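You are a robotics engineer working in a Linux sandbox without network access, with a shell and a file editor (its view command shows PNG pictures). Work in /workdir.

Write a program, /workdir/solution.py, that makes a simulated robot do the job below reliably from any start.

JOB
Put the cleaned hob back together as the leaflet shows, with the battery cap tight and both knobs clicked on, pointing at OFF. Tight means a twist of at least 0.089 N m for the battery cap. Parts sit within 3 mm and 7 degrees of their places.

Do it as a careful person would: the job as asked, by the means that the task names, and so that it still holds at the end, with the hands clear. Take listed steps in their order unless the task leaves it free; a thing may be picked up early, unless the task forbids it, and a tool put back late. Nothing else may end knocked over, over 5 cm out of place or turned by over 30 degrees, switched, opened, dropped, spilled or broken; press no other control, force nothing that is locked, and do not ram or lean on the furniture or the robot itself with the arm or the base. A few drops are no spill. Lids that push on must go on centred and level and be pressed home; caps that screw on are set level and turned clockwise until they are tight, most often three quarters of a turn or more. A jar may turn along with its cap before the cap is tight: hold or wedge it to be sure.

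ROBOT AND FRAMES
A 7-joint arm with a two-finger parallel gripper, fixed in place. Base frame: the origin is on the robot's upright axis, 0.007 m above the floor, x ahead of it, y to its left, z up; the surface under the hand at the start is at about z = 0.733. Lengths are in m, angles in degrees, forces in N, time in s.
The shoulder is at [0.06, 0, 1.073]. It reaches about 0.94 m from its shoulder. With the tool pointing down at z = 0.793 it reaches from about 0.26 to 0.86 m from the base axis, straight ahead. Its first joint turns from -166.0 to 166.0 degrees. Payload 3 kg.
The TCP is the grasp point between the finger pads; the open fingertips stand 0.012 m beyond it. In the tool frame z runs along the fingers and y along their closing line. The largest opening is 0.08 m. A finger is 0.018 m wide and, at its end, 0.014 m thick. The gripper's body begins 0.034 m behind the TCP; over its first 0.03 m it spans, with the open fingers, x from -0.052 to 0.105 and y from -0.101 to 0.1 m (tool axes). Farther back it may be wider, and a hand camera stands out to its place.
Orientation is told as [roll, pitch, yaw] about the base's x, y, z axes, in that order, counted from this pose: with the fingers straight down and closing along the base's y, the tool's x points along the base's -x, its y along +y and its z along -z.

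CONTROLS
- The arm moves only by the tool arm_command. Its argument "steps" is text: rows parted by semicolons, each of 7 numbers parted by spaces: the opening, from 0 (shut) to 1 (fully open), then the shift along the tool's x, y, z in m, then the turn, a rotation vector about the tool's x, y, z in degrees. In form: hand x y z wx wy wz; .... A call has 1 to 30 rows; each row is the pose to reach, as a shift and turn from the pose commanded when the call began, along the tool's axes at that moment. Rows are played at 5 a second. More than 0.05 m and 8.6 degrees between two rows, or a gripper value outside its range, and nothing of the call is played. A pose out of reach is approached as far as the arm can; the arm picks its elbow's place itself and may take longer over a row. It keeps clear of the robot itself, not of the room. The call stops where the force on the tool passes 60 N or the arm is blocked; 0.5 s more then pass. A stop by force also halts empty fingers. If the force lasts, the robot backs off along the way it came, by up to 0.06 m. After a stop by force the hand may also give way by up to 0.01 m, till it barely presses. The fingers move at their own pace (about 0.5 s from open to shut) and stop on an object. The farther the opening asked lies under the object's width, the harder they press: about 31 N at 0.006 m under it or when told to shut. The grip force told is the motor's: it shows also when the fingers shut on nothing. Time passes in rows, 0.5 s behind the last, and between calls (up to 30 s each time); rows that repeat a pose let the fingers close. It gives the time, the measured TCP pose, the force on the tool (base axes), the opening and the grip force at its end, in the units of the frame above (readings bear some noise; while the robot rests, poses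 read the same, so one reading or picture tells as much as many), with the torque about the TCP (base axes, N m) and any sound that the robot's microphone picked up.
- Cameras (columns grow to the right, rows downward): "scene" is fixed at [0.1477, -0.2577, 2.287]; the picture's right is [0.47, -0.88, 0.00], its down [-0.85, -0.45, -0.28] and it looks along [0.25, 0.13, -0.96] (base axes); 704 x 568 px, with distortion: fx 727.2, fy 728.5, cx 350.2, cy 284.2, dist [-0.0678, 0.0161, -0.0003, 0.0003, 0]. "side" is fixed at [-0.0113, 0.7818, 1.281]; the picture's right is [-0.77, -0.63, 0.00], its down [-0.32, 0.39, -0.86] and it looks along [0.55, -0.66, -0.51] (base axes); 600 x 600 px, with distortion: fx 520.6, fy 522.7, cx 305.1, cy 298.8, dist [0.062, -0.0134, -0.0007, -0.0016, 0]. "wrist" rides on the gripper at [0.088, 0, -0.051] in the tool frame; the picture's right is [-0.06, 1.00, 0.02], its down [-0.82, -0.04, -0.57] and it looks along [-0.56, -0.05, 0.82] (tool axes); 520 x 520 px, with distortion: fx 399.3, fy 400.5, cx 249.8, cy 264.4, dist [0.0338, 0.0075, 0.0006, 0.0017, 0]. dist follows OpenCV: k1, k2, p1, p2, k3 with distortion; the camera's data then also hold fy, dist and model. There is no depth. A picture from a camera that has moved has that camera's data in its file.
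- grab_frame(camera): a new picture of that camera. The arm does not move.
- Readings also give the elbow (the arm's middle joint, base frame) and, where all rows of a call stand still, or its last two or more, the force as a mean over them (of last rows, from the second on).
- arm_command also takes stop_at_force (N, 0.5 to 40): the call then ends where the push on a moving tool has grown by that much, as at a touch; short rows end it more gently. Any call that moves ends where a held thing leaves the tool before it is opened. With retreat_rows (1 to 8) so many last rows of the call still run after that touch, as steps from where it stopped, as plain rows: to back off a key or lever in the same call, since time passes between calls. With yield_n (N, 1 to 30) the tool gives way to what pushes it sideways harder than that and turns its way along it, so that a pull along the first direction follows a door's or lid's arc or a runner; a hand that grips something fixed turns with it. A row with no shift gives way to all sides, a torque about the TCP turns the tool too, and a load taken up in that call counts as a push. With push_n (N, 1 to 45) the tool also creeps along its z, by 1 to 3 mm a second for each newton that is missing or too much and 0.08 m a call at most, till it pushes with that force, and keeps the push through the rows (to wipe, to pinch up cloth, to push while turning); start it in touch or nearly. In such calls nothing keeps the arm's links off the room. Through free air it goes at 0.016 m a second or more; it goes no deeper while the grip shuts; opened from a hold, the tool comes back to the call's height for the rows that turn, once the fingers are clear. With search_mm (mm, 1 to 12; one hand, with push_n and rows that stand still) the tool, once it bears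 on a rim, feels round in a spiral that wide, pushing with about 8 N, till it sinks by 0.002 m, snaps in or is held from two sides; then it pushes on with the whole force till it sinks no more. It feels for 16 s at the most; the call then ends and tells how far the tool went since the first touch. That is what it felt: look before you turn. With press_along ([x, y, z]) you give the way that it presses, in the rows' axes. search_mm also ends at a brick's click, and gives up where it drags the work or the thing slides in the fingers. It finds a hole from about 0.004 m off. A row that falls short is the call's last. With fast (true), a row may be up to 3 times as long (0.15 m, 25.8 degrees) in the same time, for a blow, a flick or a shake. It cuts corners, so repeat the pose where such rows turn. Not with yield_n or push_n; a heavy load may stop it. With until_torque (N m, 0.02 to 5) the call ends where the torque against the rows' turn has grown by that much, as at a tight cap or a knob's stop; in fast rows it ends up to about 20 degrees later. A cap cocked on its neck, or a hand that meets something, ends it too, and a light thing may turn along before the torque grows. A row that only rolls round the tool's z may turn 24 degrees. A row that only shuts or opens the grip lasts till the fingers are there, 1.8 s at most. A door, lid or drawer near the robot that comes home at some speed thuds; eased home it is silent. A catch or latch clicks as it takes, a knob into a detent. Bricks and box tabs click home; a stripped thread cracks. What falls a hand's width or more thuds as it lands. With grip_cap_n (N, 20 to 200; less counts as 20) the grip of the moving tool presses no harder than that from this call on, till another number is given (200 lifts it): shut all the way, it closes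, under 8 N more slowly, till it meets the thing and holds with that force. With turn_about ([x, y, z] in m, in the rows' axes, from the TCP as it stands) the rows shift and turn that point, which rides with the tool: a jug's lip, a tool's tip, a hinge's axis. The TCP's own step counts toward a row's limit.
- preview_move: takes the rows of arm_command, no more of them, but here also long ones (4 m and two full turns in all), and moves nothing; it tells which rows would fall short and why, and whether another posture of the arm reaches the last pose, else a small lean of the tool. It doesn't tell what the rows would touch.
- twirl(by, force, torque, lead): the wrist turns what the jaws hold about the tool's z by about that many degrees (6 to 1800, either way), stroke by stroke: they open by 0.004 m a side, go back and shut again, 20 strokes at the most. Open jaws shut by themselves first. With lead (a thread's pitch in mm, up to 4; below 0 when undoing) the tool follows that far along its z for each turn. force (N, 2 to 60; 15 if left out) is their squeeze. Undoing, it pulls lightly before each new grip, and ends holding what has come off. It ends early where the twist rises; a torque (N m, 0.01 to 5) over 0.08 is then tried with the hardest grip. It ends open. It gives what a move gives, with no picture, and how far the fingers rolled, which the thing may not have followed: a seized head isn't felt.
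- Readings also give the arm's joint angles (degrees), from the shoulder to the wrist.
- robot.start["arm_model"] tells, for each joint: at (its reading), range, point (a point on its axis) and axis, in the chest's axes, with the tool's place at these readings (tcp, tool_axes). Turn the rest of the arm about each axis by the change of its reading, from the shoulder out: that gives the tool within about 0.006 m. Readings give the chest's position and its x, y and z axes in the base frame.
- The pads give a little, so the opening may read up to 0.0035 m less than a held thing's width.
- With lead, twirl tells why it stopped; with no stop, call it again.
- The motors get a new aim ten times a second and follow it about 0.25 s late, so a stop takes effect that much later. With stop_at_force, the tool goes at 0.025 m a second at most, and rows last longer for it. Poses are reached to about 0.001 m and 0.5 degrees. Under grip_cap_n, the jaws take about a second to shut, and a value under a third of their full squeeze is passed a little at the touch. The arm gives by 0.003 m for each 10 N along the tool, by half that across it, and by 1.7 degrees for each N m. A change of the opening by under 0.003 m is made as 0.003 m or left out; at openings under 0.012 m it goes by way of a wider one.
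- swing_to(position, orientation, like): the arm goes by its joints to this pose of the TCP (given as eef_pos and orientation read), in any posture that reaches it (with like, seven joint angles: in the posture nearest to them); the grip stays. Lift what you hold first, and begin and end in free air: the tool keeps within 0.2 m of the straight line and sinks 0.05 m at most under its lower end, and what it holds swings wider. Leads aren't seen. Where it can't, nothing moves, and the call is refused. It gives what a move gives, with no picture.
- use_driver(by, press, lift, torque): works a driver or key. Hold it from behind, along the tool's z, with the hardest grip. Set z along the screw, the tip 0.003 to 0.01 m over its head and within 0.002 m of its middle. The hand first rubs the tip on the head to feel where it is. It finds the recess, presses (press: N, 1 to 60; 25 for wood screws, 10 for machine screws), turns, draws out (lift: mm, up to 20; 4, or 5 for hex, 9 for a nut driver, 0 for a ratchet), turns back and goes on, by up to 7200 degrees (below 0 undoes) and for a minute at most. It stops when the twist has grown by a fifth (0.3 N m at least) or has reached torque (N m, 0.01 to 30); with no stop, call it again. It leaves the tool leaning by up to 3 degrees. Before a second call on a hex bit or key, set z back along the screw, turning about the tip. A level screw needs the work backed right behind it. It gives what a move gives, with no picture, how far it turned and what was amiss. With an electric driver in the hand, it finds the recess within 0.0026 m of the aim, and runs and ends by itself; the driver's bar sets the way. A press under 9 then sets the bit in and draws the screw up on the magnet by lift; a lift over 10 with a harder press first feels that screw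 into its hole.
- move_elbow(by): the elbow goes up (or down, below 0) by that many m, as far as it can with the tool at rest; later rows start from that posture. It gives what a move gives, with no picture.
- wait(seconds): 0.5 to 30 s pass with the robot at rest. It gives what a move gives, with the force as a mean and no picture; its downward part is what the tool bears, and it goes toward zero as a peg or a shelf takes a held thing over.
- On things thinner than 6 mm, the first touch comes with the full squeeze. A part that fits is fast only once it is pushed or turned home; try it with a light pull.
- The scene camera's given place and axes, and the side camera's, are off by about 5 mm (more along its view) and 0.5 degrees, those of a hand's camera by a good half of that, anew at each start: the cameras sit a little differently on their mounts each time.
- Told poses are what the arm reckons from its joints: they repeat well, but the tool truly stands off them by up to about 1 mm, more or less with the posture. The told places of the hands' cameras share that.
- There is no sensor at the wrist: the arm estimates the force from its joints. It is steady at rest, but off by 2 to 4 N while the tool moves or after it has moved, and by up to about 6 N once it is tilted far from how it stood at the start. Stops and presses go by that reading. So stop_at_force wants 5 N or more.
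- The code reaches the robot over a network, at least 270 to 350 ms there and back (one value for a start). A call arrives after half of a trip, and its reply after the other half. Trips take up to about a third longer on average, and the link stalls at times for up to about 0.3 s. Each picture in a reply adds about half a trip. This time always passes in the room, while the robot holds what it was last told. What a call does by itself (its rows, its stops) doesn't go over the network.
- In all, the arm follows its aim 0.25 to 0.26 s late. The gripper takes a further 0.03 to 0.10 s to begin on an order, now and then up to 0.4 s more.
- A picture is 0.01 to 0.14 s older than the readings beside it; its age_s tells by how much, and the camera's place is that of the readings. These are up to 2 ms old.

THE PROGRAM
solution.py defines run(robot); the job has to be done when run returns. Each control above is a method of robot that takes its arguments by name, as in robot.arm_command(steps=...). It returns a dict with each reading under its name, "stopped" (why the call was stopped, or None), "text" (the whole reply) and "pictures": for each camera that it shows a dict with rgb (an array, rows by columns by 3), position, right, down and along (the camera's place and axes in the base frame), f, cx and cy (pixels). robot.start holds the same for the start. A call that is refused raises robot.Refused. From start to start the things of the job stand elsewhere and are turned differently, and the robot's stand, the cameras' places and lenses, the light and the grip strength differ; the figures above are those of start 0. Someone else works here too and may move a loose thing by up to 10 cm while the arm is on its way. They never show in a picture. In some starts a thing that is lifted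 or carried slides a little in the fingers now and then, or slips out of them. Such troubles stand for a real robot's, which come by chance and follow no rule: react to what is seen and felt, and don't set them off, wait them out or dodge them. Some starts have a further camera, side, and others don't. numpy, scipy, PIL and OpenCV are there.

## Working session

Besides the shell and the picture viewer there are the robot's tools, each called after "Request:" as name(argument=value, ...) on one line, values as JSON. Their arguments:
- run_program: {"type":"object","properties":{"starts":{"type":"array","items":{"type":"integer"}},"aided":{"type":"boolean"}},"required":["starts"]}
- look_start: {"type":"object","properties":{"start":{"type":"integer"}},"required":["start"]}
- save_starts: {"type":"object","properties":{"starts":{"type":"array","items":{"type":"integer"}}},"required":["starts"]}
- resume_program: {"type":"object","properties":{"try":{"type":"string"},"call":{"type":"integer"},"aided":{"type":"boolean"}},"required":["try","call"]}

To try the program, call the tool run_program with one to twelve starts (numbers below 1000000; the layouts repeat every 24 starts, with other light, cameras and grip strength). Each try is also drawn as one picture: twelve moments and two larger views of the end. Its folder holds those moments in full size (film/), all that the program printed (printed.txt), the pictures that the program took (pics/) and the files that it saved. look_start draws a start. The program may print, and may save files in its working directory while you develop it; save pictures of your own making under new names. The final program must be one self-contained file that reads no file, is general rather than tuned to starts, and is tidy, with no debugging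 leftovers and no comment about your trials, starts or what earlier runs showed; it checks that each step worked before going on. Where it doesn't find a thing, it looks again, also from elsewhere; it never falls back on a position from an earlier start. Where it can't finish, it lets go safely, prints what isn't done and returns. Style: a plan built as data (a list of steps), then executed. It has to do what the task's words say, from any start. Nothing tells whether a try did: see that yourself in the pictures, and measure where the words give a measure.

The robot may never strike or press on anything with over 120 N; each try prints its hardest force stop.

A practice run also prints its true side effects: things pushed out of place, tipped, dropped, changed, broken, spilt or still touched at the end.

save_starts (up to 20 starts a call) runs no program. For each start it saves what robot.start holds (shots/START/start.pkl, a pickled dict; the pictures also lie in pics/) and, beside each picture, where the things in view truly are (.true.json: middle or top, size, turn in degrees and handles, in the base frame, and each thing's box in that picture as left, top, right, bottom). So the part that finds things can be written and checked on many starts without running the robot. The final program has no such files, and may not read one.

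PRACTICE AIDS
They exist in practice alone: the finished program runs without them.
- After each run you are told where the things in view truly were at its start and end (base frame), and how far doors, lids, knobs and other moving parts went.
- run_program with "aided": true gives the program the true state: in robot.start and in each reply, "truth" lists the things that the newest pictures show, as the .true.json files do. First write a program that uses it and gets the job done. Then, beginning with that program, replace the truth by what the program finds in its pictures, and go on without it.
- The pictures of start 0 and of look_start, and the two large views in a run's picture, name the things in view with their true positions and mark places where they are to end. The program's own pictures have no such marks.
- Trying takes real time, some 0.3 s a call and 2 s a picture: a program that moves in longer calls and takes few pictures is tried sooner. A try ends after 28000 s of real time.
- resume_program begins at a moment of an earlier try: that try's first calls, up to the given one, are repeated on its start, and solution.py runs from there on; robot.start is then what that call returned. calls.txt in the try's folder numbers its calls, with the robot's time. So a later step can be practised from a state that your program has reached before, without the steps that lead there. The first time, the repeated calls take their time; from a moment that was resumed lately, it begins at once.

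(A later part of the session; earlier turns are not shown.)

```bash
cd /workdir && cat src/hobmodel.py src/fit.py src/collect.py dev.py t.py
```

```text
# ---------------------------------------------------------------- the hob, in mm at full size

USUAL_PLATE_HEIGHT = 0.81
PLATE = (220, 145, 70)
LEFT_BURNER, RIGHT_BURNER = (-105, 40), (105, 40)
LEFT_SPINDLE, RIGHT_SPINDLE = (-105, -108), (105, -108)
BATTERY_TUBE = (0, -108)
LEG = 84.5
SOCKETS = [(x + i * LEG, y + j * LEG) for x, y in (LEFT_BURNER, RIGHT_BURNER) for i in (-1, 1) for j in (-1, 1)]
HOB_MARKS = ([Tube(9.3, 0, 4.8, 5.8, at) for at in SOCKETS] + [Tube(10.8, 0, 12, 0, BATTERY_TUBE)]
             + [Tube(2.85, 0, 14, 0, at) for at in (LEFT_SPINDLE, RIGHT_SPINDLE)])
# ---------------------------------------------------------------- fitting shapes to pictures

def traced(view, layers, pose, scale):
    """The visible outline points of a shape's layers, with their pixels and picture normals."""
    eye = pose.inverse()(view.pose.p) / scale
    found = []
    for layer in layers:
        points, out = outline(layer, eye)
        others = [solid for other in layers if other is not layer for solid in other]
        clear = ~hidden(others, eye, points + 0.1 * out, far=0.996)
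        found.append((points[clear], out[clear]))
    points, out = map(np.vstack, zip(*found))
    pixels = view.project(pose(points * scale))
    normals = unit(view.project(pose((points + 0.1 * out) * scale)) - pixels)
    shown = view.shows(pixels)
    return points[shown], pixels[shown], normals[shown]


def grain(image):
    """Edge directions as complex numbers at twice their angle, about 1 long at a clear edge."""
    logs = np.log(image + 12)
    slope = cv2.Sobel(logs, -1, 1, 0, scale=1 / 8) + 1j * cv2.Sobel(logs, -1, 0, 1, scale=1 / 8)
    doubled = (slope ** 2).sum(2)
    return doubled / (np.abs(doubled) + 0.07 ** 2)


def best_shift(view, pixels, normals, reach):
    """The shift in pixels that lays an outline best on the picture's edges."""
    field = np.pad(grain(view.smooth), reach)
    total = np.zeros((2 * reach + 1,) * 2)
    for (u, v), (nx, ny) in zip(np.rint(pixels).astype(int), normals):
        total += (field[v:v + 2 * reach + 1, u:u + 2 * reach + 1] * complex(nx, -ny) ** 2).real
    return np.array(np.unravel_index(cv2.GaussianBlur(total, (0, 0), 1).argmax(), total.shape))[::-1] - reach


Fit = collections.namedtuple("Fit", "pose scale mount support points")


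def fit(views, layers, pose, scale, spread, search=0, mount=None):
    """Fits a shape's outline to the views.

    spread tells how far these may be off: position (3, mm), turn (3, degrees), and then, if
    given, size (percent) and the camera's mount (3 mm, 3 degrees). Those at 0 are held.
    The result's support is the share of the outline that lies on an edge.
    """
    spread = np.pad(np.array(spread, float), (0, 13 - len(spread)))
    free = spread > 0

    def state(x):
        change = np.zeros(13)
        change[free] = x * spread[free]
        return (Pose(pose.p + change[:3] / 1000, rotvec(np.radians(change[3:6])) @ pose.R),
                scale * (1 + change[6] / 100),
                mount and mount @ Pose(change[7:10] / 1000, rotvec(np.radians(change[10:]))))

    def misses(x, matches):
        where, size, fix = state(x)
        return np.concatenate([((view.project(where(points * size), fix and view.told @ fix) - edges)
                                * normals).sum(1) for view, points, edges, normals, _ in matches])

    x = np.zeros(free.sum())
    for round_, reach in enumerate((6, 4, 3, 2, 2)):
        where, size, fix = state(x)
        matches = []
        for view in views:
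            if fix:
                view.pose = view.told @ fix
            points, pixels, normals = traced(view, layers, where, size)
            if len(points) < 12:
                continue
            if search and round_ == 0:
                pixels = pixels + best_shift(view, pixels, normals, search)
            offsets, contrast = view.find_edges(pixels, normals, reach)
            matches.append((view, points, pixels + offsets[:, None] * normals, normals, contrast))
        if not matches:
            return Fit(pose, scale, mount, 0.0, 0)
        contrast = np.concatenate([match[-1] for match in matches])
        weights = np.clip((contrast - 5) / 30, 0, 1)

        def residuals(x):
            off = misses(x, matches) / (reach / 4)
            return np.r_[0.5 * weights * np.sign(off) * np.sqrt(np.log1p(off ** 2)), x]

        x = least_squares(residuals, x, max_nfev=12).x
    support = np.mean((np.abs(misses(x, matches)) < 1.0) & (contrast > 12))
    return Fit(*state(x), float(support), len(contrast))


# ---------------------------------------------------------------- finding the hob

class Grid:
    """Square cells over a level patch; rows run along y and columns along x."""

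    def __init__(self, low, high, cell):
        self.low, self.cell = np.array(low[:2], float), cell
        self.xy = np.stack(np.meshgrid(*(np.arange(low[k], high[k], cell) for k in (0, 1))), -1)
        self.shape = self.xy.shape[:2]

    def index(self, points):
        column, row = np.moveaxis(np.rint((points[..., :2] - self.low) / self.cell).astype(int), -1, 0)
        return row.clip(0, self.shape[0] - 1), column.clip(0, self.shape[1] - 1)

    def picture(self, view, z):
        """The view laid out on the height z, and the cells that it shows."""
        rows, columns = (-(-n // 8) + 2 for n in self.shape)
        nodes = np.stack(np.meshgrid(np.arange(columns), np.arange(rows)), -1) * 8 - 4.5
        pixels = view.project(np.dstack([self.low + nodes * self.cell, np.full((rows, columns), z)]))
        pixels = cv2.resize(pixels.astype(np.float32), None, fx=8, fy=8)[8:, 8:][:self.shape[0], :self.shape[1]]
        return (cv2.remap(view.smooth, pixels, None, cv2.INTER_LINEAR, borderMode=cv2.BORDER_REPLICATE),
                cv2.remap(view.free, pixels, None, cv2.INTER_NEAREST) > 0)


def peaks(score, least, spacing, most):
    rows, columns = np.nonzero((score == ndimage.maximum_filter(score, spacing)) & (score > least))
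    best = np.argsort(-score[rows, columns])[:most]
    return rows[best], columns[best]


def dark_spots(view, z):
    """Where the view shows dark round spots of a socket's size, taken to lie at the height z."""
    middle = view.on_level(view.middle, z)
    grid = Grid(middle - 0.36, middle + 0.36, 0.001)
    image, shown = grid.picture(view, z)
    light = cv2.GaussianBlur(np.log(image.mean(2) + 10), (0, 0), 1.0)

    def toward(angle, radius):
        return np.roll(light, (round(radius * np.sin(angle)), round(radius * np.cos(angle))), (0, 1))

    score = np.min([toward(a, 14) - toward(a, 7) for a in np.radians(np.arange(0, 360, 30))], axis=0)
    return grid.xy[peaks(score * shown, 0.2, 21, 14)] @ [1, 1j]


def find_hob(views):
    """The hob's rough pose and scale, from the pattern of its sockets and battery tube."""
    pattern = np.array([*SOCKETS, BATTERY_TUBE]) @ [1, 1j]
    spots = [dark_spots(view, USUAL_PLATE_HEIGHT) for view in views]
    pooled = np.concatenate(spots)
    best = None
    for a, b in (pair for seen in spots for pair in itertools.combinations(seen, 2)):
        for m, n in itertools.permutations(pattern, 2):
            factor = (a - b) / (m - n)
            if abs(m - n) < 120 or not 0.00085 < abs(factor) < 0.00112:
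                continue
            origin = a - factor * m
            off = np.abs(origin + factor * pattern[:, None] - pooled)
            met = off.min(1) < 0.012
            score = met.sum() + 0.1 * np.exp(-(off / 0.008) ** 2).sum()
            if met[-1] and met.sum() >= 7 and (best is None or score > best[0]):
                yaw = np.degrees(np.angle(factor))
                best = score, level([origin.real, origin.imag, USUAL_PLATE_HEIGHT], yaw), abs(factor)
    return best and best[1:]
import itertools

import cv2
import numpy as np
from scipy import ndimage
from scipy.optimize import least_squares
from scipy.spatial.transform import Rotation

# ---------------------------------------------------------------- geometry

DOWN = np.diag([-1.0, 1.0, -1.0])
UP = np.array([0.0, 0.0, 1.0])


def turn(axis, degrees):
    return Rotation.from_euler(axis, degrees, degrees=True).as_matrix()


def rotvec(vector):
    return Rotation.from_rotvec(vector).as_matrix()


def unit(v):
    return v / np.maximum(np.linalg.norm(v, axis=-1, keepdims=True), 1e-12)


def wrap(degrees, period=360.0):
    return (degrees + period / 2) % period - period / 2


def heading(v):
    return float(np.degrees(np.arctan2(v[1], v[0])))


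def apart(a, b):
    """Level distance between two points."""
    return float(np.hypot(a[0] - b[0], a[1] - b[1]))


class Pose:
    """A rigid placement: position p and axes R (as columns)."""

    def __init__(self, p=(0, 0, 0), R=np.eye(3)):
        self.p, self.R = np.array(p, float), np.array(R, float)

    def __matmul__(self, other):
        return Pose(self.p + self.R @ other.p, self.R @ other.R)

    def __call__(self, points):
        return np.asarray(points, float) @ self.R.T + self.p

    def inverse(self):
        return Pose(-self.R.T @ self.p, self.R.T)

    def shifted(self, by):
        return Pose(self.p + by, self.R)

    def at_height(self, z):
        return Pose([self.p[0], self.p[1], z], self.R)

    @property
    def yaw(self):
        return heading(self.R[:, 0])

    @property
    def tilt(self):
        return float(np.degrees(np.arccos(np.clip(self.R[2, 2], -1, 1))))


def level(p, yaw=0.0):
    return Pose(p, turn("z", yaw))


class Tube:
    """An upright cylinder, hollow if it has a bore."""

    def __init__(self, radius, z0, z1, bore=0.0, at=(0, 0)):
        self.radius, self.bore, self.z, self.at = radius, bore, (z0, z1), np.array(at, float)

    def edges(self, eye):
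        for r in filter(None, (self.radius, self.bore)):
            a = np.linspace(0, 2 * np.pi, int(np.clip(4 * r, 24, 120)), endpoint=False)
            for z in self.z:
                yield (np.c_[self.at + r * np.c_[np.cos(a), np.sin(a)], np.full(len(a), z)],
                       np.c_[-np.sin(a), np.cos(a), 0 * a])
        to_eye = eye[:2] - self.at
        if np.hypot(*to_eye) > self.radius:
            for side in (-1, 1):
                a = np.arctan2(to_eye[1], to_eye[0]) + side * np.arccos(self.radius / np.hypot(*to_eye))
                foot = self.at + self.radius * np.array([np.cos(a), np.sin(a)])
                yield line([*foot, self.z[0]], [*foot, self.z[1]])

    def hides(self, eye, rays, far):
        t = np.sort((np.array(self.z) - eye[2]) / (rays[:, 2:] + 1e-12), axis=1).clip(0, far)
        start, flat = eye[:2] - self.at, rays[:, :2]
        nearest = np.clip(-(flat @ start) / ((flat ** 2).sum(1) + 1e-12), t[:, 0], t[:, 1])
        off = [np.linalg.norm(start + flat * s[:, None], axis=1) for s in (nearest, t[:, 0], t[:, 1])]
        return (t[:, 0] < t[:, 1]) & (off[0] < self.radius) & (np.maximum(off[1], off[2]) > self.bore)


class Block:
    """A box along the axes, between two opposite corners."""

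    def __init__(self, a, b):
        self.corners = np.sort(np.array([a, b], float), axis=0)

    def edges(self, eye):
        for axis, i, j in itertools.product(range(3), (0, 1), (0, 1)):
            ends = self.corners.copy()
            ends[:, axis - 1], ends[:, axis - 2] = self.corners[i, axis - 1], self.corners[j, axis - 2]
            yield line(*ends)

    def hides(self, eye, rays, far):
        t = (self.corners[:, None] - eye) / (rays + 1e-12)
        return t.min(0).max(1).clip(0, far) < t.max(0).min(1).clip(0, far)


def line(a, b):
    """Points along a straight edge, with their tangents."""
    a, b = np.array(a, float), np.array(b, float)
    length = np.linalg.norm(b - a)
    n = int(min(length / 1.5, 40))
    s = np.linspace(0, 1, n + 2)[1:-1, None]
    return a + s * (b - a), np.tile(unit(b - a), (n, 1))


def hidden(solids, eye, points, far=1e3):
    """Which lines of sight meet a solid, up to far times the points' distance."""
    result = np.zeros(len(points), bool)
    for solid in solids:
        result |= solid.hides(eye, points - eye, far)
    return result


def outline(solids, eye):
    """Points on the solids' silhouette, with the directions that lead out of it."""
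    points, tangents = map(np.vstack, zip(*(edge for solid in solids for edge in solid.edges(eye))))
    across = unit(np.cross(points - eye, tangents))
    ahead, behind = (hidden(solids, eye, points + s * across) for s in (0.06, -0.06))
    keep = ahead != behind
    return points[keep], np.where(ahead[:, None], -across, across)[keep]


# ---------------------------------------------------------------- pictures

class View:
    """A picture with its camera; mount corrects the camera's told place."""

    def __init__(self, picture, mount=Pose()):
        self.rgb = np.asarray(picture["rgb"], np.float32)
        self.smooth = cv2.GaussianBlur(self.rgb, (0, 0), 0.7)
        u, _, vt = np.linalg.svd(np.array([picture[k] for k in ("right", "down", "along")], float).T)
        self.told = Pose(picture["position"], u @ vt)
        self.pose = self.told @ mount
        self.focal = np.array([picture["f"], picture.get("fy", picture["f"])])
        self.middle = np.array([picture["cx"], picture["cy"]])
        self.dist = np.array(picture.get("dist", np.zeros(5)), float)
        self.free = np.ones(self.rgb.shape[:2], np.uint8)

    def distort(self, xy):
        k1, k2, p1, p2, k3 = self.dist
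        x, y = xy[..., 0], xy[..., 1]
        r2 = np.minimum(x * x + y * y, 2.0)
        radial = 1 + r2 * (k1 + r2 * (k2 + r2 * k3))
        return np.stack([x * radial + 2 * p1 * x * y + p2 * (r2 + 2 * x * x),
                         y * radial + p1 * (r2 + 2 * y * y) + 2 * p2 * x * y], -1)

    def project(self, points, pose=None):
        local = (pose or self.pose).inverse()(points)
        xy = np.where(local[..., 2:] > 1e-3, local[..., :2] / np.maximum(local[..., 2:], 1e-3), 9.0)
        return self.distort(xy.clip(-9, 9)) * self.focal + self.middle

    def on_level(self, pixels, z):
        """Where the pixels' lines of sight meet the height z."""
        seen = (np.asarray(pixels, float) - self.middle) / self.focal
        xy = seen
        for _ in range(6):
            xy = xy + seen - self.distort(xy)
        rays = np.concatenate([xy, np.ones_like(xy[..., :1])], -1) @ self.pose.R.T
        return self.pose.p + rays * (z - self.pose.p[2]) / np.minimum(rays[..., 2:], -1e-3)

    def colours(self, pixels):
        pixels = np.asarray(pixels, np.float32)
        grid = pixels if pixels.ndim == 3 else pixels[None]
        found = cv2.remap(self.smooth, grid, None, cv2.INTER_LINEAR, borderMode=cv2.BORDER_REPLICATE)
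        return found.reshape(*pixels.shape[:-1], 3)

    def shows(self, pixels):
        """Which pixels lie in the picture and clear of the robot."""
        rows, columns = self.free.shape
        u, v = np.rint(pixels[..., 0]).astype(int), np.rint(pixels[..., 1]).astype(int)
        inside = (u > 1) & (v > 1) & (u < columns - 2) & (v < rows - 2)
        return inside & (self.free[v.clip(0, rows - 1), u.clip(0, columns - 1)] > 0)

    def find_edges(self, pixels, normals, reach):
        """The offset along each normal of the clearest edge nearby, and its contrast."""
        s = np.arange(-reach - 1.5, reach + 1.6, 0.5)
        along = normals[:, ::-1] * [1, -1]
        profile = sum(self.colours((pixels + k * along)[:, None] + s[:, None] * normals[:, None])
                      for k in (-1, 0, 1)) / 3
        slope = np.linalg.norm(profile[:, 4:] - profile[:, :-4], axis=2)
        s = s[2:-2]
        peak = (slope[:, 1:-1] >= slope[:, 2:]) & (slope[:, 1:-1] >= slope[:, :-2])
        merit = peak * slope[:, 1:-1] * (1 - 0.5 * (s[1:-1] / reach) ** 2)
        best, each = merit.argmax(1), np.arange(len(pixels))
        a, b, c = (slope[each, best + k] for k in range(3))
        return s[best + 1] + np.clip(0.25 * (a - c) / (a - 2 * b + c - 1e-6), -0.5, 0.5), b * peak[each, best]
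# ---------------------------------------------------------------- the arm

SHOULDER = np.array([0.06, 0.0, 1.073])
STRETCH = 0.7194
FULL_GAP = 0.08
TWIST_MIDDLE = 45.0


def azimuth(p):
    return heading(np.asarray(p) - SHOULDER)


def around(angle, radius, z):
    return np.r_[SHOULDER[:2] + turn("z", angle)[:2, 0] * radius, z]


def facing(yaw, pitch=0.0, roll=0.0):
    """Tool axes; a pitch above 0 raises the camera's side of the hand."""
    return turn("z", yaw) @ turn("x", roll) @ turn("y", pitch) @ DOWN


def unfold(tool):
    """A tool pose as position, lean and yaw, with the yaw on the wrist's own branch."""
    axis = np.cross(-UP, tool.R[:, 2])
    lean = unit(axis) * np.arctan2(np.linalg.norm(axis), -tool.R[2, 2])
    middle = azimuth(tool.p) + TWIST_MIDDLE
    yaw = middle + wrap(Pose(R=rotvec(-lean) @ tool.R @ DOWN).yaw - middle)
    return np.r_[tool.p, np.degrees(lean[:2]), yaw]


def fold(numbers):
    return Pose(numbers[:3], rotvec(np.radians([*numbers[3:5], 0])) @ facing(numbers[5]))


def twist(tool):
    return unfold(tool)[5] - azimuth(tool.p)


def slack(tool):
    """How much farther the arm could stretch at this tool pose."""
    z = tool.R[:, 2]
    to_flange = tool.p - 0.207 * z - SHOULDER
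    return STRETCH - np.linalg.norm(to_flange - 0.088 * unit(to_flange - z * (to_flange @ z)))


class Arm:
    """Moves the tool through poses given in the base frame."""

    def __init__(self, robot):
        self.robot, self.reading, self.gap = robot, robot.start, FULL_GAP
        self.aim = self.pose

    @property
    def pose(self):
        return Pose(self.reading["eef_pos"], turn("xyz", self.reading["orientation"]) @ DOWN)

    @property
    def force(self):
        return np.array(self.reading["contact_force"])

    def told(self, words):
        return words in self.reading["text"]

    def play(self, poses, **options):
        """One call through the poses; tells whether it ran to its end."""
        rows = []
        for pose in poses:
            change = self.aim.inverse() @ pose
            row = (self.gap / FULL_GAP, *change.p, *Rotation.from_matrix(change.R).as_rotvec(degrees=True))
            rows.append(" ".join(f"{value:.5f}" for value in row))
        self.reading = self.robot.arm_command(steps=";".join(rows), **options)
        if self.reading["stopped"] or self.told("out of reach"):
            self.aim = self.pose
            return False
        self.aim = poses[-1]
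        miss = self.aim.inverse() @ self.pose
        if np.linalg.norm(miss.p) < 0.0015 and self.force[2] < 3:
            # The commanded pose is never told, so its estimate is drawn toward the readings.
            self.aim = self.aim @ Pose(0.3 * miss.p, rotvec(0.3 * Rotation.from_matrix(miss.R).as_rotvec()))
        return True

    def move(self, *goals, step=0.04, **options):
        """Goes through the goals in straight lines; tells whether it arrived."""
        poses, here = [], unfold(self.aim)
        for goal in map(unfold, goals):
            way = goal - here
            n = int(max(np.linalg.norm(way[:3]) / step, (np.hypot(*way[3:5]) + abs(way[5])) / 7.5)) + 1
            poses += [fold(here + way * k / n) for k in range(1, n + 1)]
            here = goal
        return all(self.play(poses[k:k + 22], **options) for k in range(0, len(poses), 22))

    def grip(self, gap):
        self.gap = float(np.clip(gap, 0, FULL_GAP))
        self.play([self.aim] * 2)
        return self.reading["opening"]
def run(robot):
    a = Arm(robot)
    cam = a.pose.inverse() @ View(robot.start['pictures']['wrist']).told
    h=[t for t in robot.start['truth'] if 'demonstration' in t['name']][0]
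    c=np.array([*h['centre'][:2],0.81])
    a.move(a.pose.at_height(1.1))
    stations=[(az,0.36,1.22,24) for az in np.linspace(-50,85,6)]+[(az,0.60,1.15,14) for az in np.linspace(85,-55,8)]
    for az,r,z,pitch in stations:
        R=facing(az,pitch); ok=a.move(Pose(around(az,r,z)-R@cam.p,R)); robot.grab_frame(camera='wrist')
        if not ok: print(az,r,a.reading['text'][-200:])
    a.move(Pose(c+UP*.27,facing(azimuth(c))))
    for tw,pitch,d in ((0,25,.28),(-80,12,.25),(0,-12,.24),(85,12,.25),(170,20,.25)):
        R=facing(azimuth(c)+tw,pitch); ok=a.move(Pose(c-R@cam([0,0,d]),R)); robot.grab_frame(camera='wrist')
        if not ok: print(tw,a.reading['text'][-200:])
    print(cam.p, cam.R[:,2])
import itertools, json, glob, cv2, numpy as np, pickle
from scipy.spatial.transform import Rotation
from scipy.optimize import least_squares
from scipy.spatial import cKDTree
exec(open('/workdir/src/geo.py').read())
np.set_printoptions(precision=4,suppress=True,linewidth=200)
from mont import mont
def loadpic(f):
    d=json.load(open(f[:-4]+'.json')); d['rgb']=cv2.imread(f)[:,:,::-1].copy(); return d
def wrist(run): return sorted(glob.glob(f'/workdir/runs/{run}*/pics/*wrist.png'))
def fingers0(v):
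    cv2.fillPoly(v.free,[np.array([[0,465],[55,370],[140,370],[140,455],[60,520],[0,520]]),np.array([[520,420],[495,362],[415,362],[415,450],[520,520]])],0)
    return v
def samples(v,pose,s,layers):
    eye=pose.inverse()(v.pose.p)/s
    Ps=[];Ns=[]
    for i,L in enumerate(layers):
        P,N=outline(L,eye)
        others=[x for j,M in enumerate(layers) if j!=i for x in M]
        k=~hidden(others,eye,P+0.1*N,0.995)
        Ps.append(P[k]);Ns.append(N[k])
    P=np.vstack(Ps);N=np.vstack(Ns)
    uv=v.project(pose(P*s)); n=unit(v.project(pose((P+0.1*N)*s))-uv)
    k=v.shows(uv)
    return uv[k],n[k]
def draw(v,uv,e=None,z=3,crop=True):
    im=cv2.resize(v.rgb[:,:,::-1].astype(np.uint8),None,fx=z,fy=z,interpolation=cv2.INTER_CUBIC)
    for p in uv: cv2.circle(im,tuple(np.rint(((p+.5)*z-.5)*16).astype(int)),14,(0,255,0),-1,cv2.LINE_AA,4)
    if e is not None:
        for p in e: cv2.circle(im,tuple(np.rint(((p+.5)*z-.5)*16).astype(int)),10,(0,0,255),-1,cv2.LINE_AA,4)
    if crop and len(uv):
        c=(uv.min(0)+uv.max(0))/2*z; h=(uv.max(0)-uv.min(0)).max()/2*z+30
        im=cv2.getRectSubPix(im,(int(2*h),int(2*h)),tuple(np.rint(c)))
    return im
def measure(views,model,x0,free,reaches=(8,5,3,2,2),prior={}):
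    """model(x,i,v)-> pose,s,layers (may set v.pose)"""
    x=dict(x0)
    for reach in reaches:
        E=[]
        for i,v in enumerate(views):
            uv,n=samples(v,*model(x,i,v))
            if len(uv)==0: E.append((uv,np.zeros(0),n)); continue
            o,c=v.find_edges(uv,n,reach); k=c>12
            E.append((uv[k]+o[k,None]*n[k],np.minimum(c[k]/50,1),n[k]))
        def res(z):
            y=dict(x); y.update({k:x[k]+zz-10 for k,zz in zip(free,z)}); r=[]
            for i,(v,(e,w,en)) in enumerate(zip(views,E)):
                if len(e)==0: continue
                uv,n=samples(v,*model(y,i,v)); _,j=cKDTree(np.c_[uv,n*10]).query(np.c_[e,en*10])
                r.append(((e-uv[j])*n[j]).sum(1)*w)
            r.append([(y[k]-x0[k])/prior.get(k,30) for k in free])
            return np.concatenate(r)
        o=least_squares(res,np.full(len(free),10.),loss='cauchy',f_scale=reach/5,diff_step=1e-5,max_nfev=6)
        x.update({k:x[k]+zz-10 for k,zz in zip(free,o.x)})
    print('mad',np.median(abs(o.fun)),{k:round(float(x[k]),2) for k in free})
    return x
def truth(i):
    th={}
    for f in glob.glob(f'/workdir/shots/{i}/pics/000_*.true.json'):
        for t in json.load(open(f))['things']: th[(t['name'],tuple(t['centre']))]=t
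    return list(th.values())
def start(i): return pickle.load(open(f'/workdir/shots/{i}/start.pkl','rb'))
import collections, time, re, os
from scipy import ndimage
for _f in ('arm','hobmodel','fit'): exec(open(f'/workdir/src/{_f}.py').read())
def tru(i):
    return truth(i%24)
def finger_mask(v,cam,gap):
    for s in (-1,1):
        for c in ([(x,s*(gap/2+y),z) for x in(-9,9) for y in(0,13.5) for z in(-7,11.5)],[(x,s*(gap/2+y),z) for x in(-10,10) for y,z in((6,-6),(15,-6),(15,-22),(27,-22))],[(x,s*(gap/2+y),z) for x in(-11,11) for y in(0,27) for z in(-24,-36)]):
            h=cv2.convexHull(np.rint(v.project(np.array(c)/1e3,cam)).astype(np.int32)); cv2.fillConvexPoly(v.free,h,0); cv2.polylines(v.free,[h],True,0,9)
from dev import *
import sys
for d in sorted(glob.glob('runs/01[01]_*')):
    if os.path.exists(d+'/cal.pkl'): continue
    i=int(d.split('start')[1]); fs=sorted(glob.glob(d+'/pics/*wrist.png')); V=[View(loadpic(f)) for f in fs]
    st=start(i) if os.path.exists(f'shots/{i}') else start(i%24)
    cam=Pose(st['eef_pos'],turn('xyz',st['orientation'])@DOWN).inverse()@V[0].told
    for v in V: finger_mask(v,cam,80)
    t=time.time(); pose,s=find_hob(V[1:7]); t1=time.time()
    h=[x for x in tru(i) if 'demon' in x['name']][0]
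    r=fit(V[15:20],[HOB_MARKS],pose,s,[15,15,15,0,0,3,4,4,4,6,.5,.5,.5],search=25,mount=Pose())
    r=fit(V[15:20]+V[1:7],[HOB_MARKS],r.pose,r.scale,[15,15,15,0,0,3,4,4,4,6,.5,.5,.5],mount=r.mount)
    print(i,(pose.p-r.pose.p)*1e3,round(s/r.scale,3),'| err',(r.pose.p[:2]-h['centre'][:2])*1e3,round((r.pose.p[2]-70*r.scale-h['foot_top_z'][0])*1e3,1),round(r.pose.yaw-h['yaw'],2),round(r.scale*440e3-h['size'][0]*1e3,1),round(r.support,2),(r.mount.p*1e3).round(1),'t %.1f %.1f'%(t1-t,time.time()-t1))
    pickle.dump((r.pose.p,r.pose.R,r.scale,r.mount.p,r.mount.R,cam.p,cam.R),open(d+'/cal.pkl','wb'))
```

```bash
cd /workdir && ls runs && cat mont.py && cat shots/0/pics/000_scene.true.json | python3 -m json.tool | head -80 && ls runs/010_start4 && cat runs/010_start4/calls.txt | head -20
```

```text
003_start0
004_start0
005_start0
007_start0
008_start0
009_start0
010_start16
010_start19
010_start4
010_start8
import sys,cv2,numpy as np
def mont(files,out,cols=4,size=None,label=True):
    ims=[]
    for f in files:
        im=cv2.imread(f) if isinstance(f,str) else f
        if size: im=cv2.resize(im,(size,int(size*im.shape[0]/im.shape[1])),interpolation=cv2.INTER_AREA if size<im.shape[1] else cv2.INTER_CUBIC)
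        if label and isinstance(f,str): cv2.putText(im,f.split('/')[-1][:-4],(3,14),0,0.45,(0,255,255),1)
        ims.append(im)
    H=max(i.shape[0] for i in ims);W=max(i.shape[1] for i in ims)
    rows=(len(ims)+cols-1)//cols
    M=np.zeros((rows*H,min(cols,len(ims))*W,3),np.uint8)
    for k,i in enumerate(ims): M[k//cols*H:k//cols*H+i.shape[0],k%cols*W:k%cols*W+i.shape[1]]=i
    cv2.imwrite(out,M)
if __name__=='__main__':
    mont(sys.argv[4:],sys.argv[1],int(sys.argv[2]),int(sys.argv[3]) or None)
{
    "time_s": 0.0,
    "things": [
        {
            "name": "demonstration hob",
            "centre": [
                0.466,
                -0.042,
                0.779
            ],
            "size": [
                0.415,
                0.273,
                0.091
            ],
            "yaw": -80.0,
            "tilt": 0,
            "foot_top_z": [
                0.733,
                0.825
            ],
            "box": [
                229,
                265,
                443,
                409
            ]
        },
        {
            "name": "wide-holed drip bowl",
            "centre": [
                0.595,
                0.273,
                0.74
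            ],
            "size": [
                0.136,
                0.132,
                0.013
            ],
            "yaw": -55.0,
            "tilt": 0,
            "foot_top_z": [
                0.733,
                0.746
            ],
            "box": [
                208,
                181,
                265,
                234
            ]
        },
        {
            "name": "large burner head",
            "centre": [
                0.803,
                0.366,
                0.742
            ],
            "size": [
                0.072,
                0.072,
                0.018
            ],
            "yaw": 24.0,
            "tilt": 0,
            "foot_top_z": [
                0.733,
                0.751
            ],
            "box": [
                233,
                106,
                264,
                136
            ]
        },
        {
            "name": "large flame ring",
cal.pkl
calls.txt
film
film.png
pics
printed.txt
solution.py
1 1.5 s arm_command
2 5.5 s arm_command
3 5.8 s grab_frame
4 8.1 s arm_command
5 8.5 s grab_frame
6 10.7 s arm_command
7 11.1 s grab_frame
8 13.3 s arm_command
9 13.7 s grab_frame
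10 15.9 s arm_command
11 16.3 s grab_frame
12 18.5 s arm_command
13 18.9 s grab_frame
14 21.3 s arm_command
15 21.6 s grab_frame
16 23.9 s arm_command
17 24.2 s grab_frame
18 26.5 s arm_command
19 26.9 s grab_frame
20 29.1 s arm_command
```

View /workdir/start0/pics/000_scene.png

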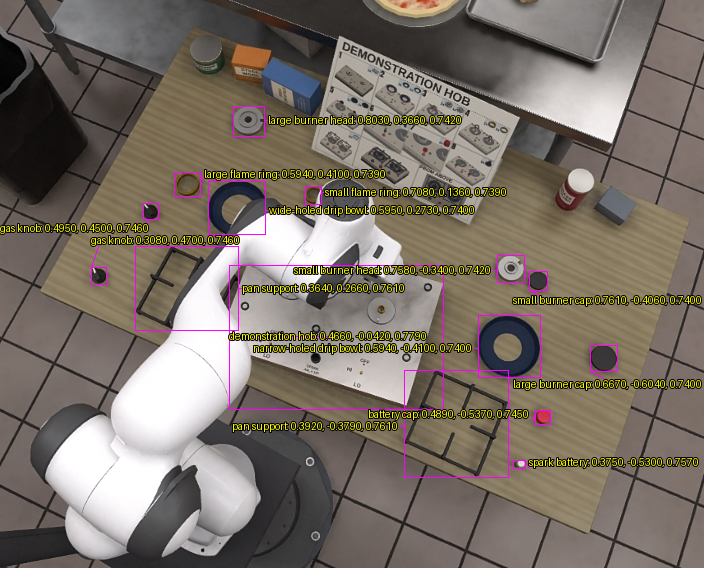

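Request:
run_program(starts=[0,2,7,11,13,20,21,22], aided=true)

```text
start 0: the program ran to its end; ended at 67 s after 40 calls; force stops 0; side effects: none; picture: runs/011_start0/film.png
truly, at the start (base frame, m): demonstration hob middle [0.466, -0.042, 0.779], turned -80.0 degrees; wide-holed drip bowl middle [0.595, 0.273, 0.74], turned -55.0 degrees; large burner head middle [0.803, 0.366, 0.742], turned 24.0 degrees; large flame ring middle [0.594, 0.41, 0.739], turned 96.0 degrees; large burner cap middle [0.667, -0.604, 0.74], turned 71.0 degrees; pan support middle [0.364, 0.266, 0.761], turned -87.0 degrees; narrow-holed drip bowl middle [0.594, -0.41, 0.74], turned -70.0 degrees; small burner head middle [0.758, -0.34, 0.742], turned 58.0 degrees; small flame ring middle [0.708, 0.136, 0.739], turned 131.0 degrees; small burner cap middle [0.761, -0.406, 0.74], turned -43.0 degrees; pan support middle [0.392, -0.379, 0.761], turned -87.0 degrees; spark battery middle [0.375, -0.53, 0.757], turned 95.0 degrees; gas knob middle [0.308, 0.47, 0.746], turned -35.0 degrees; gas knob middle [0.495, 0.45, 0.746], turned -23.0 degrees; battery cap middle [0.489, -0.537, 0.745], turned 7.0 degrees
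truly, at the end (base frame, m): demonstration hob middle [0.466, -0.042, 0.779], turned -80.0 degrees; wide-holed drip bowl middle [0.595, 0.273, 0.74], turned -55.0 degrees; large burner head middle [0.803, 0.366, 0.742], turned 24.0 degrees; large flame ring middle [0.594, 0.41, 0.739], turned 96.0 degrees; large burner cap middle [0.667, -0.604, 0.74], turned 71.0 degrees; pan support middle [0.364, 0.266, 0.761], turned -87.0 degrees; narrow-holed drip bowl middle [0.594, -0.41, 0.74], turned -70.0 degrees; small burner head middle [0.758, -0.34, 0.742], turned 58.0 degrees; small flame ring middle [0.708, 0.136, 0.739], turned 131.0 degrees; small burner cap middle [0.761, -0.406, 0.74], turned -43.0 degrees; pan support middle [0.392, -0.379, 0.761], turned -87.0 degrees; spark battery middle [0.375, -0.53, 0.757], turned 95.0 degrees; gas knob middle [0.308, 0.47, 0.746], turned -35.0 degrees; gas knob middle [0.495, 0.45, 0.746], turned -23.0 degrees; battery cap middle [0.489, -0.537, 0.745], turned 7.0 degrees
[ 0.0880112   0.00098893 -0.05095204] [-0.5630911  -0.05145911  0.82479111]

start 2: the program ran to its end; ended at 62 s after 40 calls; force stops 0; side effects: none; picture: runs/011_start2/film.png
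truly, at the start (base frame, m): demonstration hob middle [0.547, 0.02, 0.787], turned -1.0 degrees; wide-holed drip bowl middle [0.6, -0.365, 0.747], turned -103.0 degrees; large burner head middle [0.724, 0.571, 0.749], turned -2.0 degrees; large flame ring middle [0.837, -0.392, 0.746], turned 161.0 degrees; large burner cap middle [0.723, -0.197, 0.747], turned 96.0 degrees; pan support middle [0.386, 0.347, 0.768], turned -110.0 degrees; narrow-holed drip bowl middle [0.577, 0.25, 0.747], turned -61.0 degrees; small burner head middle [0.623, 0.449, 0.749], turned -70.0 degrees; small flame ring middle [0.722, 0.361, 0.746], turned 3.0 degrees; small burner cap middle [0.524, 0.567, 0.747], turned -81.0 degrees; pan support middle [0.428, -0.38, 0.768], turned 84.0 degrees; spark battery middle [0.411, -0.539, 0.764], turned 145.0 degrees; gas knob middle [0.529, 0.448, 0.753], turned 89.0 degrees; gas knob middle [0.541, -0.559, 0.753], turned 125.0 degrees; battery cap middle [0.683, -0.534, 0.752], turned 142.0 degrees
truly, at the end (base frame, m): demonstration hob middle [0.547, 0.02, 0.787], turned -1.0 degrees; wide-holed drip bowl middle [0.6, -0.365, 0.747], turned -103.0 degrees; large burner head middle [0.724, 0.571, 0.749], turned -2.0 degrees; large flame ring middle [0.837, -0.392, 0.746], turned 161.0 degrees; large burner cap middle [0.723, -0.197, 0.747], turned 96.0 degrees; pan support middle [0.386, 0.347, 0.768], turned -110.0 degrees; narrow-holed drip bowl middle [0.577, 0.25, 0.747], turned -61.0 degrees; small burner head middle [0.623, 0.449, 0.749], turned -70.0 degrees; small flame ring middle [0.722, 0.361, 0.746], turned 3.0 degrees; small burner cap middle [0.524, 0.567, 0.747], turned -81.0 degrees; pan support middle [0.428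, -0.38, 0.768], turned 84.0 degrees; spark battery middle [0.411, -0.539, 0.764], turned 145.0 degrees; gas knob middle [0.529, 0.448, 0.753], turned 89.0 degrees; gas knob middle [0.541, -0.559, 0.753], turned 125.0 degrees; battery cap middle [0.683, -0.534, 0.752], turned 142.0 degrees; hob leaflet middle [0.924, 0.008, 0.864], turned -87.0 degrees
[ 0.0904 -0.0015 -0.0497] [-0.52209488 -0.04644009  0.85162213]

start 7: the program ran to its end; ended at 62 s after 40 calls; force stops 0; side effects: none; picture: runs/011_start7/film.png
truly, at the start (base frame, m): demonstration hob middle [0.431, 0.036, 0.784], turned -89.0 degrees; wide-holed drip bowl middle [0.637, 0.346, 0.746], turned -173.0 degrees; large burner head middle [0.65, 0.116, 0.748], turned 93.0 degrees; large flame ring middle [0.625, 0.478, 0.745], turned -158.0 degrees; large burner cap middle [0.717, -0.153, 0.746], turned -84.0 degrees; pan support middle [0.35, 0.384, 0.767], turned -84.0 degrees; narrow-holed drip bowl middle [0.659, -0.35, 0.746], turned -97.0 degrees; small burner head middle [0.706, -0.498, 0.748], turned 42.0 degrees; small flame ring middle [0.464, 0.499, 0.745], turned 33.0 degrees; small burner cap middle [0.787, 0.386, 0.746], turned 100.0 degrees; pan support middle [0.429, -0.298, 0.767], turned -85.0 degrees; spark battery middle [0.445, -0.525, 0.762], turned -155.0 degrees; gas knob middle [0.358, 0.522, 0.751], turned -109.0 degrees; gas knob middle [0.529, -0.477, 0.751], turned 135.0 degrees; battery cap middle [0.859, -0.34, 0.75], turned -115.0 degrees
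truly, at the end (base frame, m): demonstration hob middle [0.431, 0.036, 0.784], turned -89.0 degrees; wide-holed drip bowl middle [0.637, 0.346, 0.746], turned -173.0 degrees; large burner head middle [0.65, 0.116, 0.748], turned 93.0 degrees; large flame ring middle [0.625, 0.478, 0.745], turned -158.0 degrees; large burner cap middle [0.717, -0.153, 0.746], turned -84.0 degrees; pan support middle [0.35, 0.384, 0.767], turned -84.0 degrees; narrow-holed drip bowl middle [0.659, -0.35, 0.746], turned -97.0 degrees; small burner head middle [0.706, -0.498, 0.748], turned 42.0 degrees; small flame ring middle [0.464, 0.499, 0.745], turned 33.0 degrees; small burner cap middle [0.787, 0.386, 0.746], turned 100.0 degrees; pan support middle [0.429, -0.298, 0.767], turned -85.0 degrees; spark battery middle [0.445, -0.525, 0.762], turned -155.0 degrees; gas knob middle [0.358, 0.522, 0.751], turned -109.0 degrees; gas knob middle [0.529, -0.477, 0.751], turned 135.0 degrees; battery cap middle [0.859, -0.34, 0.75], turned -115.0 degrees
[ 0.08878574 -0.0041     -0.04904511] [-0.53718013 -0.02325121  0.84314701]

start 11: the program ran to its end; ended at 64 s after 40 calls; force stops 0; side effects: none; picture: runs/011_start11/film.png
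truly, at the start (base frame, m): demonstration hob middle [0.438, 0.101, 0.798], turned -91.0 degrees; wide-holed drip bowl middle [0.667, -0.211, 0.757], turned -108.0 degrees; large burner head middle [0.692, -0.044, 0.759], turned -41.0 degrees; large flame ring middle [0.784, -0.2, 0.756], turned -115.0 degrees; large burner cap middle [0.638, 0.14, 0.757], turned -135.0 degrees; pan support middle [0.343, 0.452, 0.779], turned -85.0 degrees; narrow-holed drip bowl middle [0.587, 0.458, 0.757], turned -95.0 degrees; small burner head middle [0.725, -0.34, 0.759], turned -169.0 degrees; small flame ring middle [0.747, 0.423, 0.756], turned 99.0 degrees; small burner cap middle [0.403, 0.592, 0.757], turned 158.0 degrees; pan support middle [0.37, -0.332, 0.779], turned -170.0 degrees; spark battery middle [0.346, -0.479, 0.775], turned 10.0 degrees; gas knob middle [0.584, -0.477, 0.763], turned -154.0 degrees; gas knob middle [0.895, -0.146, 0.763], turned 126.0 degrees; battery cap middle [0.259, 0.585, 0.762], turned 105.0 degrees
truly, at the end (base frame, m): demonstration hob middle [0.438, 0.101, 0.798], turned -91.0 degrees; wide-holed drip bowl middle [0.667, -0.211, 0.757], turned -108.0 degrees; large burner head middle [0.692, -0.044, 0.759], turned -41.0 degrees; large flame ring middle [0.784, -0.2, 0.756], turned -115.0 degrees; large burner cap middle [0.638, 0.14, 0.757], turned -135.0 degrees; pan support middle [0.343, 0.452, 0.779], turned -85.0 degrees; narrow-holed drip bowl middle [0.587, 0.458, 0.757], turned -95.0 degrees; small burner head middle [0.725, -0.34, 0.759], turned -169.0 degrees; small flame ring middle [0.747, 0.423, 0.756], turned 99.0 degrees; small burner cap middle [0.403, 0.592, 0.757], turned 158.0 degrees; pan support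 middle [0.37, -0.332, 0.779], turned -170.0 degrees; spark battery middle [0.346, -0.479, 0.775], turned 10.0 degrees; gas knob middle [0.584, -0.477, 0.763], turned -154.0 degrees; gas knob middle [0.895, -0.146, 0.763], turned 126.0 degrees; battery cap middle [0.259, 0.585, 0.762], turned 105.0 degrees
[ 0.0865  0.0026 -0.051 ] [-0.54599392 -0.04416035  0.83662447]

start 13: the program ran to its end; ended at 69 s after 40 calls; force stops 0; side effects: none; picture: runs/011_start13/film.png
truly, at the start (base frame, m): demonstration hob middle [0.529, 0.058, 0.791], turned -94.0 degrees; wide-holed drip bowl middle [0.658, -0.285, 0.75], turned -95.0 degrees; large burner head middle [0.712, -0.427, 0.752], turned 89.0 degrees; large flame ring middle [0.506, 0.554, 0.749], turned -103.0 degrees; large burner cap middle [0.758, 0.487, 0.75], turned -20.0 degrees; pan support middle [0.458, 0.405, 0.772], turned -80.0 degrees; narrow-holed drip bowl middle [0.644, 0.373, 0.75], turned -91.0 degrees; small burner head middle [0.777, 0.164, 0.752], turned -34.0 degrees; small flame ring middle [0.664, 0.603, 0.749], turned -48.0 degrees; small burner cap middle [0.801, -0.047, 0.75], turned -104.0 degrees; pan support middle [0.464, -0.325, 0.772], turned -178.0 degrees; spark battery middle [0.646, -0.409, 0.768], turned -20.0 degrees; gas knob middle [0.418, 0.537, 0.756], turned -135.0 degrees; gas knob middle [0.91, -0.26, 0.756], turned -72.0 degrees; battery cap middle [0.555, -0.48, 0.755], turned -63.0 degrees
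truly, at the end (base frame, m): demonstration hob middle [0.529, 0.058, 0.791], turned -94.0 degrees; wide-holed drip bowl middle [0.658, -0.285, 0.75], turned -95.0 degrees; large burner head middle [0.712, -0.427, 0.752], turned 89.0 degrees; large flame ring middle [0.506, 0.554, 0.749], turned -103.0 degrees; large burner cap middle [0.758, 0.487, 0.75], turned -20.0 degrees; pan support middle [0.458, 0.405, 0.772], turned -80.0 degrees; narrow-holed drip bowl middle [0.644, 0.373, 0.75], turned -91.0 degrees; small burner head middle [0.777, 0.164, 0.752], turned -34.0 degrees; small flame ring middle [0.664, 0.603, 0.749], turned -48.0 degrees; small burner cap middle [0.801, -0.047, 0.75], turned -104.0 degrees; pan support middle [0.464, -0.325, 0.772], turned -178.0 degrees; spark battery middle [0.646, -0.409, 0.768], turned -20.0 degrees; gas knob middle [0.418, 0.537, 0.756], turned -135.0 degrees; gas knob middle [0.91, -0.26, 0.756], turned -72.0 degrees; battery cap middle [0.555, -0.48, 0.755], turned -63.0 degrees
[ 0.09430754 -0.00423541 -0.0528    ] [-0.55772995 -0.0355412   0.82926119]

start 20: the program ran to its end; ended at 62 s after 40 calls; force stops 0; side effects: none; picture: runs/011_start20/film.png
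truly, at the start (base frame, m): demonstration hob middle [0.473, -0.157, 0.788], turned -13.0 degrees; wide-holed drip bowl middle [0.548, -0.473, 0.747], turned -81.0 degrees; large burner head middle [0.52, 0.452, 0.749], turned 50.0 degrees; large flame ring middle [0.756, -0.373, 0.746], turned -120.0 degrees; large burner cap middle [0.658, 0.375, 0.747], turned 66.0 degrees; pan support middle [0.417, 0.132, 0.769], turned -17.0 degrees; narrow-holed drip bowl middle [0.709, 0.184, 0.747], turned -40.0 degrees; small burner head middle [0.596, 0.09, 0.749], turned 39.0 degrees; small flame ring middle [0.554, -0.58, 0.746], turned -45.0 degrees; small burner cap middle [0.366, 0.319, 0.747], turned -32.0 degrees; pan support middle [0.315, -0.434, 0.769], turned -99.0 degrees; spark battery middle [0.261, -0.607, 0.765], turned 126.0 degrees; gas knob middle [0.696, -0.529, 0.753], turned -74.0 degrees; gas knob middle [0.427, 0.294, 0.753], turned 167.0 degrees; battery cap middle [0.501, -0.586, 0.752], turned -116.0 degrees
truly, at the end (base frame, m): demonstration hob middle [0.473, -0.157, 0.788], turned -13.0 degrees; wide-holed drip bowl middle [0.548, -0.473, 0.747], turned -81.0 degrees; large burner head middle [0.52, 0.452, 0.749], turned 50.0 degrees; large flame ring middle [0.756, -0.373, 0.746], turned -120.0 degrees; large burner cap middle [0.658, 0.375, 0.747], turned 66.0 degrees; pan support middle [0.417, 0.132, 0.769], turned -17.0 degrees; narrow-holed drip bowl middle [0.709, 0.184, 0.747], turned -40.0 degrees; small burner head middle [0.596, 0.09, 0.749], turned 39.0 degrees; small flame ring middle [0.554, -0.58, 0.746], turned -45.0 degrees; small burner cap middle [0.366, 0.319, 0.747], turned -32.0 degrees; pan support middle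 [0.315, -0.434, 0.769], turned -99.0 degrees; spark battery middle [0.261, -0.607, 0.765], turned 126.0 degrees; gas knob middle [0.696, -0.529, 0.753], turned -74.0 degrees; gas knob middle [0.427, 0.294, 0.753], turned 167.0 degrees; battery cap middle [0.501, -0.586, 0.752], turned -116.0 degrees; hob leaflet middle [0.843, -0.126, 0.863], turned -99.0 degrees
[ 0.0883 -0.0042 -0.0477] [-0.57271835  0.0101571   0.81968929]

start 21: the program ran to its end; ended at 69 s after 41 calls; force stops 0; side effects: none; picture: runs/011_start21/film.png
truly, at the start (base frame, m): demonstration hob middle [0.43, 0.327, 0.79], turned -62.0 degrees; wide-holed drip bowl middle [0.788, 0.157, 0.75], turned -70.0 degrees; large burner head middle [0.361, 0.773, 0.752], turned -139.0 degrees; large flame ring middle [0.655, 0.443, 0.749], turned 84.0 degrees; large burner cap middle [0.929, 0.103, 0.75], turned 55.0 degrees; pan support middle [0.147, 0.551, 0.772], turned -56.0 degrees; narrow-holed drip bowl middle [0.309, 0.642, 0.75], turned -54.0 degrees; small burner head middle [0.906, 0.028, 0.752], turned 119.0 degrees; small flame ring middle [0.521, 0.58, 0.749], turned 167.0 degrees; small burner cap middle [0.183, 0.781, 0.75], turned -10.0 degrees; pan support middle [0.598, -0.002, 0.772], turned -59.0 degrees; spark battery middle [0.778, -0.153, 0.767], turned 65.0 degrees; gas knob middle [0.836, -0.016, 0.755], turned 59.0 degrees; gas knob middle [0.08, 0.672, 0.755], turned 73.0 degrees; battery cap middle [0.025, 0.621, 0.754], turned -49.0 degrees
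truly, at the end (base frame, m): demonstration hob middle [0.43, 0.327, 0.79], turned -62.0 degrees; wide-holed drip bowl middle [0.788, 0.157, 0.75], turned -70.0 degrees; large burner head middle [0.361, 0.773, 0.752], turned -139.0 degrees; large flame ring middle [0.655, 0.443, 0.749], turned 84.0 degrees; large burner cap middle [0.929, 0.103, 0.75], turned 55.0 degrees; pan support middle [0.147, 0.551, 0.772], turned -56.0 degrees; narrow-holed drip bowl middle [0.309, 0.642, 0.75], turned -54.0 degrees; small burner head middle [0.906, 0.028, 0.752], turned 119.0 degrees; small flame ring middle [0.521, 0.58, 0.749], turned 167.0 degrees; small burner cap middle [0.183, 0.781, 0.75], turned -10.0 degrees; pan support middle [0.598, -0.002, 0.772], turned -59.0 degrees; spark battery middle [0.778, -0.153, 0.767], turned 65.0 degrees; gas knob middle [0.836, -0.016, 0.755], turned 59.0 degrees; gas knob middle [0.08, 0.672, 0.755], turned 73.0 degrees; battery cap middle [0.025, 0.621, 0.754], turned -49.0 degrees; hob leaflet middle [0.726, 0.612, 0.885], turned -49.0 degrees
[ 0.09369724 -0.00166353 -0.0521    ] [-0.56284078 -0.00706236  0.82653516]

start 22: the program ran to its end; ended at 66 s after 40 calls; force stops 0; side effects: none; picture: runs/011_start22/film.png
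truly, at the start (base frame, m): demonstration hob middle [0.446, -0.011, 0.793], turned -85.0 degrees; wide-holed drip bowl middle [0.639, -0.337, 0.752], turned -69.0 degrees; large burner head middle [0.727, 0.467, 0.754], turned 14.0 degrees; large flame ring middle [0.668, 0.148, 0.751], turned 156.0 degrees; large burner cap middle [0.687, 0.319, 0.752], turned 71.0 degrees; pan support middle [0.36, 0.321, 0.774], turned -87.0 degrees; narrow-holed drip bowl middle [0.554, 0.349, 0.752], turned -110.0 degrees; small burner head middle [0.497, -0.567, 0.754], turned 142.0 degrees; small flame ring middle [0.689, -0.472, 0.751], turned -150.0 degrees; small burner cap middle [0.511, -0.477, 0.752], turned -113.0 degrees; pan support middle [0.39, -0.361, 0.774], turned -87.0 degrees; spark battery middle [0.414, -0.562, 0.77], turned 32.0 degrees; gas knob middle [0.689, -0.087, 0.758], turned -35.0 degrees; gas knob middle [0.438, 0.496, 0.758], turned 104.0 degrees; battery cap middle [0.346, 0.572, 0.757], turned -132.0 degrees
truly, at the end (base frame, m): demonstration hob middle [0.446, -0.011, 0.793], turned -85.0 degrees; wide-holed drip bowl middle [0.639, -0.337, 0.752], turned -69.0 degrees; large burner head middle [0.727, 0.467, 0.754], turned 14.0 degrees; large flame ring middle [0.668, 0.148, 0.751], turned 156.0 degrees; large burner cap middle [0.687, 0.319, 0.752], turned 71.0 degrees; pan support middle [0.36, 0.321, 0.774], turned -87.0 degrees; narrow-holed drip bowl middle [0.554, 0.349, 0.752], turned -110.0 degrees; small burner head middle [0.497, -0.567, 0.754], turned 142.0 degrees; small flame ring middle [0.689, -0.472, 0.751], turned -150.0 degrees; small burner cap middle [0.511, -0.477, 0.752], turned -113.0 degrees; pan support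 middle [0.39, -0.361, 0.774], turned -87.0 degrees; spark battery middle [0.414, -0.562, 0.77], turned 32.0 degrees; gas knob middle [0.689, -0.087, 0.758], turned -35.0 degrees; gas knob middle [0.438, 0.496, 0.758], turned 104.0 degrees; battery cap middle [0.346, 0.572, 0.757], turned -132.0 degrees; hob leaflet middle [0.865, 0.007, 0.886], turned -83.0 degrees
[ 0.0919  0.0034 -0.0517] [-0.57634122  0.03197846  0.81658323]
```

```bash
cd /workdir && python3 t.py && python3 mont.py v/s21.png 5 330 $(ls runs/011_start21/pics/*wrist.png | sed -n 2,16p)
```

```text
0 [-6.6346  1.5911 10.3355] 0.971 | err [0.0778 0.1722] 0.6 0.13 0.2 0.98 [ 0.   2.8 -7.7] t 0.3 1.3
11 [ 3.5341 -1.0146 -9.8421] 1.014 | err [ 0.7125 -0.3201] 0.6 -0.22 -0.4 0.99 [ 0.   1.9 -4.5] t 0.3 1.3
13 [ 0.3757 -3.4546 -1.7111] 1.0 | err [-0.4068  0.6542] -0.9 0.4 0.4 0.99 [ 3.7  0.8 -2.7] t 0.2 1.2
2 [ 1.1963 -0.6645  2.4084] 1.003 | err [-0.9528 -0.4124] 0.1 0.44 0.2 0.98 [-0.5 -1.2  3.3] t 0.2 1.3
20 [-2.045  -1.6541  1.5157] 1.002 | err [0.2974 0.4095] 0.1 0.49 -0.1 0.98 [0.9 0.4 2.5] t 0.2 1.2
21 [ 1.209   1.1272 -1.4867] 1.002 | err [-0.4816  0.0306] 0.1 0.23 0.1 0.99 [ 0.2 -2.2 -1.7] t 0.2 1.2
22 [ 1.1803 -1.312  -4.7701] 1.0 | err [ 0.1284 -0.6587] -0.7 -0.39 0.2 0.99 [-0.3 -0.4 -5.8] t 0.2 1.2
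7 [-3.6571  2.3347  5.9212] 0.996 | err [0.6254 0.5042] -0.4 -0.07 0.4 0.98 [-2.1  1.7  2.6] t 0.2 1.3
```

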